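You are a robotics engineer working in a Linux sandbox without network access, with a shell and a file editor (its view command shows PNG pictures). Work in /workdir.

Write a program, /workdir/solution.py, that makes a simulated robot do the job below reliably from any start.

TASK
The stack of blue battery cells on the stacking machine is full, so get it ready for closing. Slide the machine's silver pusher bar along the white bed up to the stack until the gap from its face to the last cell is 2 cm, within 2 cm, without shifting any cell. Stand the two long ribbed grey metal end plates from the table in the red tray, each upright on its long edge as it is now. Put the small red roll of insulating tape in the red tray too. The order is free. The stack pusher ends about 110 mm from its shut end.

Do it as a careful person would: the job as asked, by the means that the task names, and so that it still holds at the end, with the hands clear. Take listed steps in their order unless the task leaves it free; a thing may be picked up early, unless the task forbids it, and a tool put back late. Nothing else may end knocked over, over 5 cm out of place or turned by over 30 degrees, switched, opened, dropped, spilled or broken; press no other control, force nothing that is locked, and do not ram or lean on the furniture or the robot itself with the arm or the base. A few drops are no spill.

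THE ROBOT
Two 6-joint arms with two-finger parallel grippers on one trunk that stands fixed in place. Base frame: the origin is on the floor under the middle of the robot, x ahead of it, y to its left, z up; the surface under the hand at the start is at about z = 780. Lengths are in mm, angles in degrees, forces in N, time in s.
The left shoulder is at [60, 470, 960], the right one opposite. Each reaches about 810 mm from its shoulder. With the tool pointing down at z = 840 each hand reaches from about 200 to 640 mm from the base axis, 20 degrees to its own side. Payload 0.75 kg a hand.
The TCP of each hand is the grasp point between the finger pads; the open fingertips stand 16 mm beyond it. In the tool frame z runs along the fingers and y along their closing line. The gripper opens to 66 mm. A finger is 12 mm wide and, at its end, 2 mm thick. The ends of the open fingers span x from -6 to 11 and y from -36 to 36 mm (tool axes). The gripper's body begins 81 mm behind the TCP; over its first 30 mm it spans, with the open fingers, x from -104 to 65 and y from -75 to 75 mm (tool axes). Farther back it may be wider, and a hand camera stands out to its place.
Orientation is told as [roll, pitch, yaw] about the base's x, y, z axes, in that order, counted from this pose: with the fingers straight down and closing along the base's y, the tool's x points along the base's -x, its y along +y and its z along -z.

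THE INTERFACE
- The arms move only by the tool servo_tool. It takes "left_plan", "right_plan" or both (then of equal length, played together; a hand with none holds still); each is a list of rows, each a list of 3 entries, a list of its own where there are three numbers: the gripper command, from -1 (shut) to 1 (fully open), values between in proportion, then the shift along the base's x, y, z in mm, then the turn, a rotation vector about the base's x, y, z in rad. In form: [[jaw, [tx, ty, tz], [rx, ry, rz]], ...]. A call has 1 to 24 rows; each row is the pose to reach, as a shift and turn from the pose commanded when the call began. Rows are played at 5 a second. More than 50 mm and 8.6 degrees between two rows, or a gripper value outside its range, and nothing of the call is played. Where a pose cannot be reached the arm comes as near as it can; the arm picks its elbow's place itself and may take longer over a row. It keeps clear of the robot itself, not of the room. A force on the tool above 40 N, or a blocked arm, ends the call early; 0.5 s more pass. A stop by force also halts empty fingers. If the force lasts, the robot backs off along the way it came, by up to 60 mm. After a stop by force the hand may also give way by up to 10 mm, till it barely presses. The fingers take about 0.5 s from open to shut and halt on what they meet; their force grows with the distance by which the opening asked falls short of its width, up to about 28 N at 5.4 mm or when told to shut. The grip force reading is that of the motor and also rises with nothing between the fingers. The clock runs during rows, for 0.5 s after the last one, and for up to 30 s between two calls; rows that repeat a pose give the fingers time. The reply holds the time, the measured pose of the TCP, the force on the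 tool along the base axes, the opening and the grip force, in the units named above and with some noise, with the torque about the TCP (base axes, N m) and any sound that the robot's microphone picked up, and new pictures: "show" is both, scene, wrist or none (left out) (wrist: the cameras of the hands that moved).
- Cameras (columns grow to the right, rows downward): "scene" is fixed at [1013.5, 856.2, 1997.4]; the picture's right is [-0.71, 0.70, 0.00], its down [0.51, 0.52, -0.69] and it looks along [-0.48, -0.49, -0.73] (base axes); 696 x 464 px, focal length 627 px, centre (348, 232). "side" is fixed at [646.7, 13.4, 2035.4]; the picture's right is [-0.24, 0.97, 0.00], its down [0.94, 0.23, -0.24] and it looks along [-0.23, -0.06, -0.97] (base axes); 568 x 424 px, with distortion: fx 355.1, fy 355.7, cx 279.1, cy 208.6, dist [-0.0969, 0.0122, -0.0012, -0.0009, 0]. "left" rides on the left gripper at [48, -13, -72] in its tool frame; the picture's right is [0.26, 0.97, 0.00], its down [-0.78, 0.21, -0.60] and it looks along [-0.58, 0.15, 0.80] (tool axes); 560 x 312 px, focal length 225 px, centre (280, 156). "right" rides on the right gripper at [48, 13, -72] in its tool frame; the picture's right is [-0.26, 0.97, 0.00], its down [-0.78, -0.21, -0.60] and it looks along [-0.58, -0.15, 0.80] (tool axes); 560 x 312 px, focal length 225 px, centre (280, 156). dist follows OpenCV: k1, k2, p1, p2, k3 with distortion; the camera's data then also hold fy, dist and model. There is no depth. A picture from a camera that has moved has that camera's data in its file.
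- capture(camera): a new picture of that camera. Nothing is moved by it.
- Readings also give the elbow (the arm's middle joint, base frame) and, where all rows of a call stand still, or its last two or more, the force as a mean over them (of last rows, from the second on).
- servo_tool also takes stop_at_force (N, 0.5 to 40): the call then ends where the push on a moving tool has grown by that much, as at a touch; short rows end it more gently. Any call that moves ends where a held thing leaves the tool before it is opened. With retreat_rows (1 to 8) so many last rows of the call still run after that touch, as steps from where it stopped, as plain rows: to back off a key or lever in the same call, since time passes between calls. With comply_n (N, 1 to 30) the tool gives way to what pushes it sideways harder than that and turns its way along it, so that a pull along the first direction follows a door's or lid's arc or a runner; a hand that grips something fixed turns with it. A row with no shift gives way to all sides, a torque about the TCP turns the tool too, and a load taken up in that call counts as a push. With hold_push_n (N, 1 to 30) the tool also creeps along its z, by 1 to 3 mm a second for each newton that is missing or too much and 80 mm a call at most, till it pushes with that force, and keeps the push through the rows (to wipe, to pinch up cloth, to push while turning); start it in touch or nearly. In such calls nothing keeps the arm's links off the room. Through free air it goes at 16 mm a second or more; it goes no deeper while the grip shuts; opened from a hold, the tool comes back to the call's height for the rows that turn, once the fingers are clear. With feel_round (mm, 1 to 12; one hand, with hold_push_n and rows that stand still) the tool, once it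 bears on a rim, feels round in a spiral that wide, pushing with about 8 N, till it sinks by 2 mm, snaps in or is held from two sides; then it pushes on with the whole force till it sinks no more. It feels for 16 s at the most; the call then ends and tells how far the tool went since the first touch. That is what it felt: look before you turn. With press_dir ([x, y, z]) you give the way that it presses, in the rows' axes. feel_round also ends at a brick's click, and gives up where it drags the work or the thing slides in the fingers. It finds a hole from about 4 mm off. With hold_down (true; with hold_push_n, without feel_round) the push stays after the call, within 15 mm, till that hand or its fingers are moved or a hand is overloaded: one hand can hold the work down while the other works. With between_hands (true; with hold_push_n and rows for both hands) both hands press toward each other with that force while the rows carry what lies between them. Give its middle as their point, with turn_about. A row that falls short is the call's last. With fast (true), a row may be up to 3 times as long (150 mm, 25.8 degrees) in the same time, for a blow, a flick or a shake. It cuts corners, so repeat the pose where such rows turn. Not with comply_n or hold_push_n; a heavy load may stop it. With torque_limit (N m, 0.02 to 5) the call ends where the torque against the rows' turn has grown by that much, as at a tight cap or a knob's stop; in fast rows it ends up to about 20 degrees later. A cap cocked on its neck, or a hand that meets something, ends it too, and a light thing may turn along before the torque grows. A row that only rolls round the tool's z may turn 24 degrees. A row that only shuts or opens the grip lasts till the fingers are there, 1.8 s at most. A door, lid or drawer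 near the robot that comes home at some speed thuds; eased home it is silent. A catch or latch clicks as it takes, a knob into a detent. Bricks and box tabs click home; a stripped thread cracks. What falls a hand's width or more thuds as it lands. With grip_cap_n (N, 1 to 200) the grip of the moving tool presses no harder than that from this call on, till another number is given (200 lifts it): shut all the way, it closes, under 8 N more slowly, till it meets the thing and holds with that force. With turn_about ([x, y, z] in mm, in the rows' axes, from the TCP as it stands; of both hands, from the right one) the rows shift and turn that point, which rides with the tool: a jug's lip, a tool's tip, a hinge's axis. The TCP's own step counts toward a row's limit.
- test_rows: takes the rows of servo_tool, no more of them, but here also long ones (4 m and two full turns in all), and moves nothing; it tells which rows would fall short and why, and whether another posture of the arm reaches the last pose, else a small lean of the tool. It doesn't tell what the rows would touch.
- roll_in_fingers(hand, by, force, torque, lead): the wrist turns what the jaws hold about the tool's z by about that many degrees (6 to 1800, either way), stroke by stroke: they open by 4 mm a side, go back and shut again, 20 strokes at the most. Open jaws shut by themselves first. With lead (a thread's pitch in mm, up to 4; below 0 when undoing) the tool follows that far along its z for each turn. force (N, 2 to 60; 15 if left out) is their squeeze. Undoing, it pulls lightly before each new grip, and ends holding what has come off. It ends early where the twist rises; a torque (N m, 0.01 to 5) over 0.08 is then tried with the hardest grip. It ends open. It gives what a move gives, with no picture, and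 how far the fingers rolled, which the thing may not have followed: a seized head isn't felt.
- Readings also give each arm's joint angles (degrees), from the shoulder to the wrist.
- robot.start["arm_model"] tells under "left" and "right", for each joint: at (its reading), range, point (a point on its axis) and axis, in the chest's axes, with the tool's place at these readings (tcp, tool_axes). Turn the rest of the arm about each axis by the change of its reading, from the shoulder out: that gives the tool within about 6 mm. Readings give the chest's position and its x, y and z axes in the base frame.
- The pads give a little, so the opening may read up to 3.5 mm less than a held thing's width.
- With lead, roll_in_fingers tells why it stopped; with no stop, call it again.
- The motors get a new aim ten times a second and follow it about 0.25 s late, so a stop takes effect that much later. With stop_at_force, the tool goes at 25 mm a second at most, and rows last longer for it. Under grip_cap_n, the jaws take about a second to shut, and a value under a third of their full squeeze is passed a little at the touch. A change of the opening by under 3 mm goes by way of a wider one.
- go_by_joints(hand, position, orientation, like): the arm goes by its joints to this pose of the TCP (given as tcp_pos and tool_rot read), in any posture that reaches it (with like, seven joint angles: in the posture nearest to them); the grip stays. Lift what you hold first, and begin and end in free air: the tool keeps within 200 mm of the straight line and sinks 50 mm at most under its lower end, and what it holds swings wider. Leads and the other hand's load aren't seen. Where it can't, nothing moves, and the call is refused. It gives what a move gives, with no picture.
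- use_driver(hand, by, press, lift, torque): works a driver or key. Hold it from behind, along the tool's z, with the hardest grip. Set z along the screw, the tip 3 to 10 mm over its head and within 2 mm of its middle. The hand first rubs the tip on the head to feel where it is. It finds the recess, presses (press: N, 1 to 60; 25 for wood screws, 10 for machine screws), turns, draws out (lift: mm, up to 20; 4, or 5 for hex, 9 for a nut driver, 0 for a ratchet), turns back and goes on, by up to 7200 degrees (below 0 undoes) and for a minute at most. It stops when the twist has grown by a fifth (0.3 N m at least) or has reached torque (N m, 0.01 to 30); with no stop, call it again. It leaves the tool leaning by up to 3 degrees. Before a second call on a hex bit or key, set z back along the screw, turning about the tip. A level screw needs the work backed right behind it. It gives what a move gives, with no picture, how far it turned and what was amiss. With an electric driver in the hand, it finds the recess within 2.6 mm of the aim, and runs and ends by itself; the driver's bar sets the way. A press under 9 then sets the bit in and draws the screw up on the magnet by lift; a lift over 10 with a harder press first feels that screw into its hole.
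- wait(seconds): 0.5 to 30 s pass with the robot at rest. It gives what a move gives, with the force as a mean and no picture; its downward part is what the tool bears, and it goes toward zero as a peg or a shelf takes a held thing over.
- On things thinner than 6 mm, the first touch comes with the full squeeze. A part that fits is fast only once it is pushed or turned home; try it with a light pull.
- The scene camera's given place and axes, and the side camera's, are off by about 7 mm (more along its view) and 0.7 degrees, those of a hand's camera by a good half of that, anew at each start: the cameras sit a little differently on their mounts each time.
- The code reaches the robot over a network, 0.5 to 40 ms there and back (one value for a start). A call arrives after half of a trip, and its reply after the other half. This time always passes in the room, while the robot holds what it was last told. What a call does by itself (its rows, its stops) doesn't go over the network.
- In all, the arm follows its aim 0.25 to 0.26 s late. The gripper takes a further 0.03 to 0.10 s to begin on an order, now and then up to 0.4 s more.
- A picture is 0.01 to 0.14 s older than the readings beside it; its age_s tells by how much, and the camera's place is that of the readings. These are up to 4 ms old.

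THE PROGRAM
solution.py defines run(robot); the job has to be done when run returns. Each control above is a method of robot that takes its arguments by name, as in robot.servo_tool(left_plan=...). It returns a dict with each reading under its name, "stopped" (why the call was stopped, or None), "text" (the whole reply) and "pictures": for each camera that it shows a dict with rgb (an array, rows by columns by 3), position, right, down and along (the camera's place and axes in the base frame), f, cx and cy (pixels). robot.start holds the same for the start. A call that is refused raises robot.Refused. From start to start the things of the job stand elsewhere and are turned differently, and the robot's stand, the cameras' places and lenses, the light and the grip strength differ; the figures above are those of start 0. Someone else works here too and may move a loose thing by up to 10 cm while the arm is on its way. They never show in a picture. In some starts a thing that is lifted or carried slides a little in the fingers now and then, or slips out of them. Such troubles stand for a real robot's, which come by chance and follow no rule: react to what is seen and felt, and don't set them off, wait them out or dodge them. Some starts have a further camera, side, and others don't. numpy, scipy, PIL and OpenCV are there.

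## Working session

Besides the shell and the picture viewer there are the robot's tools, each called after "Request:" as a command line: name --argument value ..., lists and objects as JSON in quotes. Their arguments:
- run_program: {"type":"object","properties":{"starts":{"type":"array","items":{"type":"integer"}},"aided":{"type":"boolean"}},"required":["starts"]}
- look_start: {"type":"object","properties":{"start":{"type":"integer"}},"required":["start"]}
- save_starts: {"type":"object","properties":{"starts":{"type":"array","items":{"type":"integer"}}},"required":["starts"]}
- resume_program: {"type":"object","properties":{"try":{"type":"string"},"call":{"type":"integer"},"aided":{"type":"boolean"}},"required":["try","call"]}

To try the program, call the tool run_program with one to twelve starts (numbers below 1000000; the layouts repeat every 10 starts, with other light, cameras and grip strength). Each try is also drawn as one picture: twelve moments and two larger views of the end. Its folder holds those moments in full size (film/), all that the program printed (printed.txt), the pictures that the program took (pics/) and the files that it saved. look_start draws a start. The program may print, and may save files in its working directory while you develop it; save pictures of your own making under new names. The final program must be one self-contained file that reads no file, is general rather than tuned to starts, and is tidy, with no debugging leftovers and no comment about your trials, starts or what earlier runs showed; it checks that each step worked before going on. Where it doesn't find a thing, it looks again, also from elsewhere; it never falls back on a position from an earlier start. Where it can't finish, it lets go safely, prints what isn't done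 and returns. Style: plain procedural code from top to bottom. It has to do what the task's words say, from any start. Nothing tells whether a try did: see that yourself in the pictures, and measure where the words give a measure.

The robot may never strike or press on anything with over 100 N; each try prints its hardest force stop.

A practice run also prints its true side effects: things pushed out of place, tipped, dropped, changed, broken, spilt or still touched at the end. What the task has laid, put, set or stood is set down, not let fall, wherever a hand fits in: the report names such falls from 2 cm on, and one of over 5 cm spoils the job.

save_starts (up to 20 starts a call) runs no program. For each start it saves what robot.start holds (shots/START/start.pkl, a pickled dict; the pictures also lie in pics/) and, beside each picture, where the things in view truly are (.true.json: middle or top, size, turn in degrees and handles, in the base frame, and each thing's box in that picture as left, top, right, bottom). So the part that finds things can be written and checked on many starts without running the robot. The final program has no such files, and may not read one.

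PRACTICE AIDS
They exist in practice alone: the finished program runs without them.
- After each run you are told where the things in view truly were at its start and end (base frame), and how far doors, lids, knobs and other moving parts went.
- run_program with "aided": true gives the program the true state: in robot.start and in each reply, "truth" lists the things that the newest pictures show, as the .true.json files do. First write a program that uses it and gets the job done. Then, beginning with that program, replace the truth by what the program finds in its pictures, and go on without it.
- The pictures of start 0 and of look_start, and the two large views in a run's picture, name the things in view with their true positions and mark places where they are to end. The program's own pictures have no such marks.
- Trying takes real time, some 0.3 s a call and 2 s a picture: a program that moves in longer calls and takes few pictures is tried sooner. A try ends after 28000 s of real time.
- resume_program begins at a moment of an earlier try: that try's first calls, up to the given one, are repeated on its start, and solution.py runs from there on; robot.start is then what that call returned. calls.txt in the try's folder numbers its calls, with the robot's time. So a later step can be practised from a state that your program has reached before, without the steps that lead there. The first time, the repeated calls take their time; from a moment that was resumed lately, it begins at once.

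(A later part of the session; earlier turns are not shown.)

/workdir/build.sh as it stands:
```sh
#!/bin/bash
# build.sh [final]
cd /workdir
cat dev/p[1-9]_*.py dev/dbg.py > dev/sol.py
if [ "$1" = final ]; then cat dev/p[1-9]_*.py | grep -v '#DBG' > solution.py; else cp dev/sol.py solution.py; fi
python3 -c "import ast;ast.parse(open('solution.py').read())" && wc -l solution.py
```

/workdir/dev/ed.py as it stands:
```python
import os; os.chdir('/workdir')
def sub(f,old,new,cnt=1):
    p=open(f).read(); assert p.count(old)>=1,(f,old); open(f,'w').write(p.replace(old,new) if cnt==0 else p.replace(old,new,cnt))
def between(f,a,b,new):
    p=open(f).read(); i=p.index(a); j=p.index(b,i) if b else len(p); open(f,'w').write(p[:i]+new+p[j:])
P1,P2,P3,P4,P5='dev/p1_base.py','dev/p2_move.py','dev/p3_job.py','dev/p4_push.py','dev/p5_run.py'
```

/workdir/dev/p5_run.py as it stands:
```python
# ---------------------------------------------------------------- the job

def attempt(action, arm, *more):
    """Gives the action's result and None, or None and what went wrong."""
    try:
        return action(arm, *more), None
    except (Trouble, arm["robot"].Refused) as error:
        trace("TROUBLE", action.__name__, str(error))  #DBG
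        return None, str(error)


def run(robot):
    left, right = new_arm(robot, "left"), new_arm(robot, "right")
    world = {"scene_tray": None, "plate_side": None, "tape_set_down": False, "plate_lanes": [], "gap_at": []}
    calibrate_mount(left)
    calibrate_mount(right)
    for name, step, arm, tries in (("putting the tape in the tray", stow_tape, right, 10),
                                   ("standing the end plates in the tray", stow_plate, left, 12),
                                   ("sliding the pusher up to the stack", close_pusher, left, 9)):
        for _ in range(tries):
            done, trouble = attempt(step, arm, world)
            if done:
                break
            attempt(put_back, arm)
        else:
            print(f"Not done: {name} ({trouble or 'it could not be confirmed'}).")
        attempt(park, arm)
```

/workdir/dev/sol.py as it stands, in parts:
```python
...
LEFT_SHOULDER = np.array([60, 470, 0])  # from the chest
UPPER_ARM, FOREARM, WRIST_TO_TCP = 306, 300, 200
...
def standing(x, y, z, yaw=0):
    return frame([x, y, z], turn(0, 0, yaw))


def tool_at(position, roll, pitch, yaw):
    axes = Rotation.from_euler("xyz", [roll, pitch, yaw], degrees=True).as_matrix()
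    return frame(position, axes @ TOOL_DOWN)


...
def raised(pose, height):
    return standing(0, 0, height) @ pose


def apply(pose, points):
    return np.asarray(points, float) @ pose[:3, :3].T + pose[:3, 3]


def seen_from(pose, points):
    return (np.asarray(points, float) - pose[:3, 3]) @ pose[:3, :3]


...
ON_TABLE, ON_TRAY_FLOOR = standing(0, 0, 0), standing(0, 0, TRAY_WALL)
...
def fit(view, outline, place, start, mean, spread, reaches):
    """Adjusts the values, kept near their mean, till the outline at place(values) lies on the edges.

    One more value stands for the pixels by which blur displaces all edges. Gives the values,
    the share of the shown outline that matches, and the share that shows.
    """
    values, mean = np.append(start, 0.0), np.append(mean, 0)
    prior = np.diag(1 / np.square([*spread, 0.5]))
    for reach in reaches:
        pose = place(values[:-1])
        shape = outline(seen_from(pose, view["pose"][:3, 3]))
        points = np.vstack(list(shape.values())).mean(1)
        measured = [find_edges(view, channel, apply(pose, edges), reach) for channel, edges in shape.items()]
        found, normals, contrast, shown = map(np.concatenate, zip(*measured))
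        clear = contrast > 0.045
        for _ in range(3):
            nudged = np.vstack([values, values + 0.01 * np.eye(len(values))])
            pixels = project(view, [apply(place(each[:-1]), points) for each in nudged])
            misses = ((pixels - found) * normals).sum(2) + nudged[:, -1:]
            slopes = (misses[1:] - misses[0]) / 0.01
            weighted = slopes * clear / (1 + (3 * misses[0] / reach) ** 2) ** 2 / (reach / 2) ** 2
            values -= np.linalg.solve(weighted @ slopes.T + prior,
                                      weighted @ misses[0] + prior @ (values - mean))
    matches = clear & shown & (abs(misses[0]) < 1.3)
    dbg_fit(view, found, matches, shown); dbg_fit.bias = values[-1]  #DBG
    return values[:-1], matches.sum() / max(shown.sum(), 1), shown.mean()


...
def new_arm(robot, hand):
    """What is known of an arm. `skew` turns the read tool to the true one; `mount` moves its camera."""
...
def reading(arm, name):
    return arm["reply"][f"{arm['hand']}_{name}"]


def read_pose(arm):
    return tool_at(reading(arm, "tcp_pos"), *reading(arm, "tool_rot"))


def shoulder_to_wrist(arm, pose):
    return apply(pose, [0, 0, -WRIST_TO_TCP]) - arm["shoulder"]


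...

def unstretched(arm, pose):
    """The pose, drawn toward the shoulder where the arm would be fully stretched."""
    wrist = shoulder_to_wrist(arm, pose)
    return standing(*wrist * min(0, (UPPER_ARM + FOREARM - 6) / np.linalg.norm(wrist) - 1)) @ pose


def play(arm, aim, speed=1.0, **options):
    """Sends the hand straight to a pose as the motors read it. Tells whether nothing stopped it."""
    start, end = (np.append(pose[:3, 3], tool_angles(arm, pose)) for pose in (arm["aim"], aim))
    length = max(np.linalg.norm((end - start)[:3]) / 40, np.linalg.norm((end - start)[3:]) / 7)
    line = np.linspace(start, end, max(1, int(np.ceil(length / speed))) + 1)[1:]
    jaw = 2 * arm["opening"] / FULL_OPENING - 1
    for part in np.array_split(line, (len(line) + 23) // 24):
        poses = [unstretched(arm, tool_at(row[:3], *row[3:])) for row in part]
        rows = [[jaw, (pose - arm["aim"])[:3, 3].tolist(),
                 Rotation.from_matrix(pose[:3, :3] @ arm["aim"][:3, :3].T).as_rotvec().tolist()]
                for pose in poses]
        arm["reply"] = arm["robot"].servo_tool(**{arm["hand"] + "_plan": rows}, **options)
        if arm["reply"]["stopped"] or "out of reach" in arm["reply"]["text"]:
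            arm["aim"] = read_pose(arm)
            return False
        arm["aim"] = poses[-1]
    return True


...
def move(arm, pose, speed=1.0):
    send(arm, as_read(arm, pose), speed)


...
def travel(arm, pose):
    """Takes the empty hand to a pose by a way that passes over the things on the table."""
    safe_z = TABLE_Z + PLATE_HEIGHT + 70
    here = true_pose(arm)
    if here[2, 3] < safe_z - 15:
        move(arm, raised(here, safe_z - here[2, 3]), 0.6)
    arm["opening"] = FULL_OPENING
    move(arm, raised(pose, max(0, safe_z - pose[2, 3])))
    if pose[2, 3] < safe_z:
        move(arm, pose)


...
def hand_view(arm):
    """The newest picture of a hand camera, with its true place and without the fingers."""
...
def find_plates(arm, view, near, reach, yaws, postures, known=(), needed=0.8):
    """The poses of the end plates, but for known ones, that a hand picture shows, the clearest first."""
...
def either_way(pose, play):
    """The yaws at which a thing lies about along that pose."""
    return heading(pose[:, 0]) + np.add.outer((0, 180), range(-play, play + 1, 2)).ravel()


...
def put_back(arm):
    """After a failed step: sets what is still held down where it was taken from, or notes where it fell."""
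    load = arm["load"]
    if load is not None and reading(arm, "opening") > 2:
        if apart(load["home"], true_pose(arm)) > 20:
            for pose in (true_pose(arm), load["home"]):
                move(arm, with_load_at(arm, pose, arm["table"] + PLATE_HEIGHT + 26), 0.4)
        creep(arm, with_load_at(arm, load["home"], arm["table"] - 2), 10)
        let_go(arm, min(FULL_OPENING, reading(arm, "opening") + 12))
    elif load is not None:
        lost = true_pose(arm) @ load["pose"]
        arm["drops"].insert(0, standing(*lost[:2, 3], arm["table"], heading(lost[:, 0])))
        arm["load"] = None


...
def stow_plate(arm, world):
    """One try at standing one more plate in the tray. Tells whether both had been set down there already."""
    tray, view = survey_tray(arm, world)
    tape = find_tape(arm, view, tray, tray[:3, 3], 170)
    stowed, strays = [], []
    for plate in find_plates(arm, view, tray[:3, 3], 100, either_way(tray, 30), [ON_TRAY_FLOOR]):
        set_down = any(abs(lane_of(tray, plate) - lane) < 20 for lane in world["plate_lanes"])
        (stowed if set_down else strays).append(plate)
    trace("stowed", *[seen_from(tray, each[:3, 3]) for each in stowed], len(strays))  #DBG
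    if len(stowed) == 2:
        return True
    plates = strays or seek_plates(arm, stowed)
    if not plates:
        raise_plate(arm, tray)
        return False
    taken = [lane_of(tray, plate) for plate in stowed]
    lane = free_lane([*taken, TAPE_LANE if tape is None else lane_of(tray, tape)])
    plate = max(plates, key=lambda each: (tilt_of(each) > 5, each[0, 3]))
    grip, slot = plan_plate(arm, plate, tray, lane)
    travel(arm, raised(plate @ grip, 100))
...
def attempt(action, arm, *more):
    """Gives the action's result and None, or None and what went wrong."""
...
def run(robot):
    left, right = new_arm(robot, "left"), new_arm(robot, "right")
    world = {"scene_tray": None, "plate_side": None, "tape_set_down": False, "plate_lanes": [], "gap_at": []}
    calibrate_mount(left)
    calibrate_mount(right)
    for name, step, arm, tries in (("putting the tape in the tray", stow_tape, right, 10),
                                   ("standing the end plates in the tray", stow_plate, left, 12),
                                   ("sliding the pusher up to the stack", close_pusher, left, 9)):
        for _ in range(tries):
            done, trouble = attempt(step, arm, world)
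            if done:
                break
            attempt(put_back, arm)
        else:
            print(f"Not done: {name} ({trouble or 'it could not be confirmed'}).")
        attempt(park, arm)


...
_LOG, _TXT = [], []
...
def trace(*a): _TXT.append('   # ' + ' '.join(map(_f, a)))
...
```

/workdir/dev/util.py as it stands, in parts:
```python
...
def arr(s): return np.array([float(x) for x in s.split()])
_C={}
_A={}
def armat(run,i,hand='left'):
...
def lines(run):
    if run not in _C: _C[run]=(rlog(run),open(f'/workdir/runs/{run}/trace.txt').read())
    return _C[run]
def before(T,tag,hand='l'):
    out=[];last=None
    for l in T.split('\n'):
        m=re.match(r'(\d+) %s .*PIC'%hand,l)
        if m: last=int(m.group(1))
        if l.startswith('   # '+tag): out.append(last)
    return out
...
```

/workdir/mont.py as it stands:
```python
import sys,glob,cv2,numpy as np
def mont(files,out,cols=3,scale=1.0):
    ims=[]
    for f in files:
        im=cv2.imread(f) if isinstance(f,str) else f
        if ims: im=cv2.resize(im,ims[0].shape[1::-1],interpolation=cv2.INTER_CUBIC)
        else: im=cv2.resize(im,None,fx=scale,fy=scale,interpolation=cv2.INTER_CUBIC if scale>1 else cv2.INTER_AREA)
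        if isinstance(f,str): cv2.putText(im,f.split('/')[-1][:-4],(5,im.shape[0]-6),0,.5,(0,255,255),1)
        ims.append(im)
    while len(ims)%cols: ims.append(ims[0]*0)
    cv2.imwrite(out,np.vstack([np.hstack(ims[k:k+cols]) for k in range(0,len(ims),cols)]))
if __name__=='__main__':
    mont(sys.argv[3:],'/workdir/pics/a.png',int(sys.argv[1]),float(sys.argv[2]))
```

View /workdir/pics/a.png

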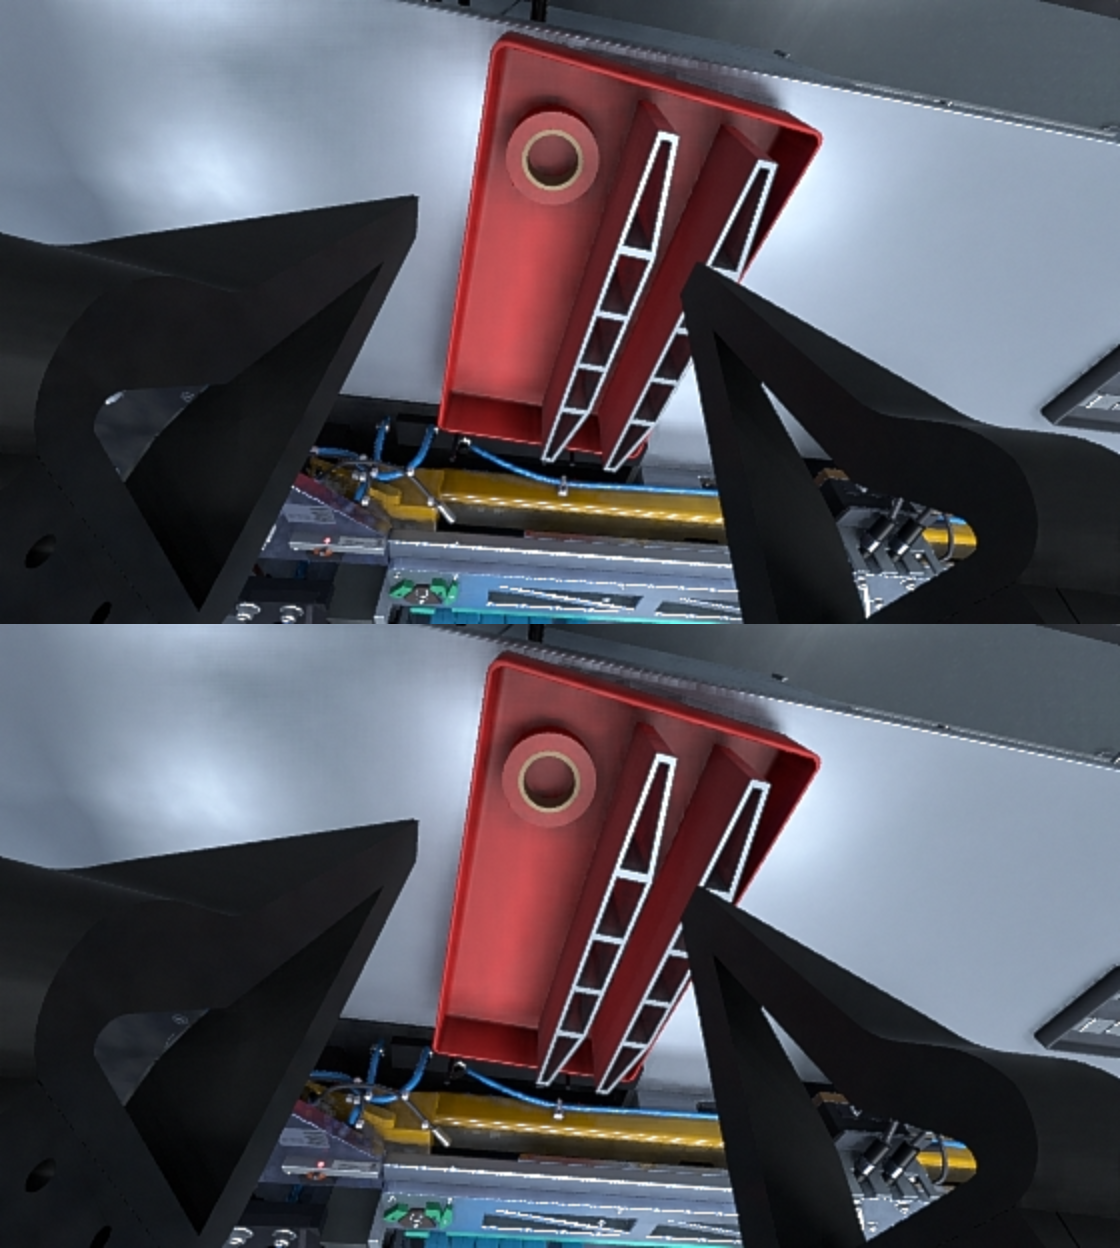

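```bash
cd /workdir/dev; python3 - <<'EOF'
from ed import *
between(P3,'    stowed, strays = [], []\n','    plates = strays or','''    stowed = []
    for lane in world["plate_lanes"]:
        stowed += find_plates(arm, view, apply(tray, [0, lane, 0]), 20, either_way(tray, 8), [ON_TRAY_FLOOR], stowed)
    trace("stowed", *[seen_from(tray, each[:3, 3]) for each in stowed])  #DBG
    if len(stowed) == 2:
        return True
    strays = find_plates(arm, view, tray[:3, 3], 100, either_way(tray, 30), [ON_TRAY_FLOOR], stowed)
''')
sub(P2,'range(-play, play + 1, 2)','range(-play, play + 1)')
EOF
../build.sh; cat > t47.py <<'EOF'
from util import *
import util
from multiprocessing import Pool
cv2.setNumThreads(1)
def one(run):
    L,T=lines(run); ks=before(T,'calibrate left'); i=ks[-1]
    a=armat(run,i); view=hand_view(a); seen=arr(re.findall(r'scene tray \[(.*?)\]',T)[0]); tray=standing(*seen+a['scene_offset'])
    if seen_from(tray, LEFT_SHOULDER)[1]<0: tray=tray@standing(0,0,0,180)
    st=[];o=[]
    for lane in (10,66):
        sol._TXT.clear()
        st+=find_plates(a, view, apply(tray, [0, lane, 0]), 20, either_way(tray, 8), [ON_TRAY_FLOOR], st)
        o.append(max([t.split()[-3:-1] for t in sol._TXT],default=None))
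    util._C.clear(); util._A.clear()
    return run,len(st),o
runs=[r.split('/')[-1] for r in sorted(glob.glob('/workdir/runs/0*')) if r.split('/')[-1][:3] in('015','025','029','030','031')]
R=Pool(2).map(one,runs,1)
print(len(R),sum(r[1]==2 for r in R))
for r in R:
    if r[1]!=2 or min(float(x[0]) for x in r[2])<0.93 or min(float(x[1]) for x in r[2])<0.62: print(r)
EOF
time OMP_NUM_THREADS=1 OPENBLAS_NUM_THREADS=1 python3 t47.py
```

```text
1154 solution.py
47 47
('031_start1112', 2, [['0.99', '1.00'], ['0.86', '1.00']])
real	0m44.651s
user	1m21.866s
sys	0m3.624s
```

```bash
cd /workdir/dev; for r in 010_start28 016_start503 016_start508 017_start506 029_start713; do echo $r; grep -B1 '!stopped.*passed its limit' ../runs/$r/trace.txt | cut -c1-130; done; cat > t48.py <<'EOF'
from util import *
rows=[]
for f in glob.glob('/workdir/runs/03*/trace.txt')+glob.glob('/workdir/runs/02[59]*/trace.txt'):
    for m in re.finditer(r'^(\d+) ([lr]) t\d+ d\[(.*?)\] p\[(.*?)\] r\[(.*?)\] F\[(.*?)\] o(\S+)',open(f).read(),re.M):
        p,r,F=arr(m.group(4)),arr(m.group(5)),arr(m.group(6)); s=1 if m.group(2)=='l' else -1
        if p[0]>600: continue
        w=apply(tool_at(p,*r),[0,0,-200])-[60,470*s,960]
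        rows.append((s,np.linalg.norm(w),np.linalg.norm(F),float(m.group(7)),r[1]))
R=np.array(rows)
for s in (1,-1):
  for held in (0,1):
    print(s,held,end=': ')
    for lo in range(480,600,20):
        k=(R[:,0]==s)&(R[:,1]>=lo)&(R[:,1]<lo+20)&((R[:,3]<28)==held)
        if k.any(): print(lo,k.sum(),np.percentile(R[k,2],[90,100]).round(),end=' | ')
    print()
EOF
python3 t48.py
```

```text
010_start28
314 l t401 d[-7 -12 0] p[676.2 198.5 948.2] r[7.3 -45.2 -7.5] F[-9 30  0] o12.7
315 l t402 d[5 0 0] p[676.2 193.9 948.1] r[7.7 -45.2 -7.9] F[10 -7  3] o10.6 !stopped in row 1 (left hand): the force on the tool 
016_start503
78 r t82 d[-2 -3 41.0] p[320.3 49.6 914.2] r[-2.8 0 94.2] F[-12 -24  -6] o29.5
79 r t83 d[-123 54 31.0] p[305.4 57.5 908.9] r[-2.5 -2.2 82.6] F[-14 -31  -5] o65.5 !stopped in row 4 (right hand): the force on t
016_start508
384 l t526 d[-5 -8 0] p[657.6 181.1 951.7] r[8.4 -44.5 -8.9] F[-5 28 -3] o14.2
385 l t526 d[5 0 0] p[657.4 176.6 951.8] r[8.1 -44.2 -9.0] F[11 -9  4] o14.5 !stopped in row 1 (left hand): the force on the tool 
017_start506
254 l t332 d[1 -0 -16.0] p[423.7 336.3 877.0] r[47.2 -0.30 101.8] F[-4  2 17] o34.1
255 l t333 d[-0 -0 -26.0] p[423.5 334.6 876.1] r[46.8 -1 102.6] F[-13   2   2] o34.1 !stopped in row 4 (left hand): the force on t
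029_start713
67 r t68 d[-6 -12 68.0] p[313.5 73.3 896.9] r[1.9 -7 99.0] F[16 33  0] o29.6
68 r t68 d[-20 -53 95.0] p[310.9 68 911.1] r[1.9 -6.8 95.4] F[-15 -29  -7] o65.5 !stopped in row 2 (right hand): the force on the 
1 0: 480 111 [16. 23.] | 500 111 [20. 26.] | 520 96 [25. 30.] | 540 170 [25. 28.] | 560 360 [29. 32.] | 580 19 [31. 32.] | 
1 1: 480 300 [20. 26.] | 500 322 [22. 25.] | 520 246 [24. 29.] | 540 140 [27. 31.] | 560 84 [29. 31.] | 580 41 [32. 34.] | 
-1 0: 480 18 [19. 21.] | 500 35 [20. 25.] | 520 47 [24. 29.] | 540 112 [27. 31.] | 560 206 [30. 35.] | 580 94 [33. 38.] | 
-1 1: 480 12 [19. 22.] | 500 51 [22. 27.] | 520 74 [24. 28.] | 540 77 [25. 31.] | 560 208 [32. 34.] | 580 24 [33. 35.] | 
```

```bash
cd /workdir/dev; python3 - <<'EOF'
from ed import *
sub(P5,'''            attempt(put_back, arm)
''','''            for _ in range(3):
                if arm["load"] is not None:
                    attempt(put_back, arm)
''')
sub(P3,'if load is not None and reading(arm, "opening") > 2:','if reading(arm, "opening") > 2:')
sub(P3,'    elif load is not None:\n','    else:\n')
EOF
../build.sh; cat > x5.py <<'EOF'
def run(robot):
    arm=new_arm(robot,'right'); A=read_pose(arm); B=tool_at([198,86,965],-0.9,-24,11)
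    out=[]
    for s in (1,0.5,0.3)*4:
        for _ in range(3):
            if play(arm,raised(A,-30),0.5): break
        play(arm,A,0.6)
        out.append((s,play(arm,B,s)))
        play(arm,tool_at([250,-100,1000],0,0,40),0.5)
    print(sorted(out))
EOF
cat sol.py x5.py > ../solution.py
```

```text
1156 solution.py
```

Request:
resume_program --try "030_start1033" --call 41

```text
start 1033: the program ran to its end; ended at 163 s after 48 calls; force stops 8, the hardest at 40 N; side effects: none; picture: runs/032_start1033/film.png
truly, at the start (base frame, mm): stack pusher middle [788.0, 301.0, 899.0], slid to -150.0 (shut 90.0, open -500.0); ribbed end plate middle [283.0, 400.0, 816.0], turned 0.0 degrees; reject tray middle [393.0, 94.0, 805.0], turned -171.0 degrees; ribbed end plate middle [441.0, 383.0, 816.0], turned -140.0 degrees; insulating tape middle [361.0, -123.0, 789.0], turned -130.0 degrees; stack press button middle [560.0, -485.0, 832.0], slid to -0.0 (shut 0.0, open 5.0); pusher back button middle [560.0, -430.0, 832.0], slid to -0.0 (shut 0.0, open 5.0); cell call button middle [560.0, -540.0, 832.0], slid to -0.0 (shut 0.0, open 5.0); clamp switch middle [560.0, -608.0, 838.0], turned to -45.0 degrees (shut -45.0, open 45.0)
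truly, at the end (base frame, mm): stack pusher middle [788.0, 301.0, 899.0], slid to -150.0 (shut 90.0, open -500.0); ribbed end plate middle [283.0, 400.0, 816.0], turned 0.0 degrees; reject tray middle [393.0, 94.0, 805.0], turned -172.0 degrees; ribbed end plate middle [441.0, 383.0, 816.0], turned -140.0 degrees; insulating tape middle [300.0, 32.0, 793.0], turned -83.0 degrees
truly, parts that move: stack pusher slides from 90 (shut) to -500 (open) mm: -150 at the start, -150 to -150 on the way, -150 at the end; stack press button slides from 0 (shut) to 5 (open) mm: -0 at the start, -0 to -0 on the way, -0 at the end; pusher back button slides from 0 (shut) to 5 (open) mm: -0 at the start, -0 to -0 on the way, -0 at the end; cell call button slides from 0 (shut) to 5 (open) mm: -0 at the start, -0 to -0 on the way, -0 at the end; clamp switch turns from -45 (shut) to 45 (open) degrees: -45 at the start, -45 to -45 on the way, -45 at the end
[(0.3, False), (0.3, False), (0.3, False), (0.3, False), (0.5, False), (0.5, False), (0.5, False), (0.5, False), (1, True), (1, True), (1, True), (1, True)]
```

```bash
cd /workdir/dev; ../build.sh; cat > t49.py <<'EOF'
from util import *
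out={1:[], -1:[]}
for f in sorted(glob.glob('/workdir/runs/03[01]*/trace.txt')+glob.glob('/workdir/runs/02[59]*/trace.txt')+glob.glob('/workdir/runs/01[56]*/trace.txt')):
    rows=[]
    for m in re.finditer(r'^(\d+) ([lr]) t\d+ d\[(.*?)\] p\[(.*?)\] r\[(.*?)\] F\[(.*?)\] o(\S+)',open(f).read(),re.M):
        p,r,F=arr(m.group(4)),arr(m.group(5)),arr(m.group(6)); s=1 if m.group(2)=='l' else -1
        if p[0]>600: continue
        w=apply(tool_at(p,*r),[0,0,-200])-[60,470*s,960]; sp=np.linalg.norm(w)
        if sp>500 and p[2]>880: rows.append((s,sp,np.linalg.norm(F)*np.sqrt(606**2-sp**2)/2/1000,float(m.group(7))))
    R=np.array(rows)
    for s in (1,-1):
        k=R[:,0]==s
        if k.any(): out[s].append((int(f.split('/')[-2][-1]),R[k,2].max(),R[k&(R[:,3]<45),1].max(initial=0),R[k,1].max()))
for s in out:
    O=np.array(out[s]); print(s,np.percentile(O[:,1],[0,10,50,90,100])*10)
    for l in range(10):
        k=O[:,0]==l; print('  ',l,O[k,2].round().astype(int),O[k,3].max().round())
for sp in (565,570,575,580,585,590): print(sp,40*np.sqrt(606**2-sp**2)/200)
EOF
python3 t49.py
```

```text
1156 solution.py
1 [26.1 31.  36.6 39.4 42.8]
   0 [509   0 507 514 510] 578.0
   1 [516 514 522 520 525] 574.0
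   2 [525 517 526 520 522 520] 573.0
   3 [515 517 524   0 518   0 511 513 505] 581.0
   4 [523   0 524   0 522 522] 579.0
   5 [572 569 574 578] 580.0
   6 [545   0 542 543 542] 583.0
   7 [564 559 557 565] 577.0
   8 [549 541 555 553 553] 580.0
   9 [605 577 590 601 589 595] 605.0
-1 [23.4 27.2 31.8 34.2 39.1]
   0 [591 589 588 590 585] 591.0
   1 [600 548 599 596 598] 600.0
   2 [579 581 576 571 578 580] 581.0
   3 [599 599 598 596 603 599 597 598 597] 603.0
   4 [598 604 593 598 596 596] 604.0
   5 [584 585 585 579] 585.0
   6 [564 547 551 561 553] 579.0
   7 [598 586 595 598] 598.0
   8 [553 545 551 552 551] 566.0
   9 [535 533 536 503 532 533] 579.0
565 43.822825102907274
570 41.15142767875739
575 38.26800229957137
580 35.12036446280135
585 31.62973284743329
590 27.666586345264932
```

```bash
cd /workdir/dev; python3 - <<'EOF'
from ed import *
between(P2,'def unstretched','def play','''def unstretched(arm, pose, spare):
    """The pose, drawn toward the shoulder where the arm would have less than that to spare."""
    wrist = shoulder_to_wrist(arm, pose)
    return standing(*wrist * min(0, (UPPER_ARM + FOREARM - spare) / np.linalg.norm(wrist) - 1)) @ pose


''')
sub(P2,'unstretched(arm, tool_at(row[:3], *row[3:]))','unstretched(arm, tool_at(row[:3], *row[3:]), 6)')
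sub(P2,'''        move(arm, raised(here, safe_z - here[2, 3]), 0.6)
''','''        # Near full stretch, the joints' friction would read as a push on the tool and stop the arm.
        move(arm, unstretched(arm, raised(here, safe_z - here[2, 3]), 24), 0.6)
''')
EOF
../build.sh
```

```text
1157 solution.py
```

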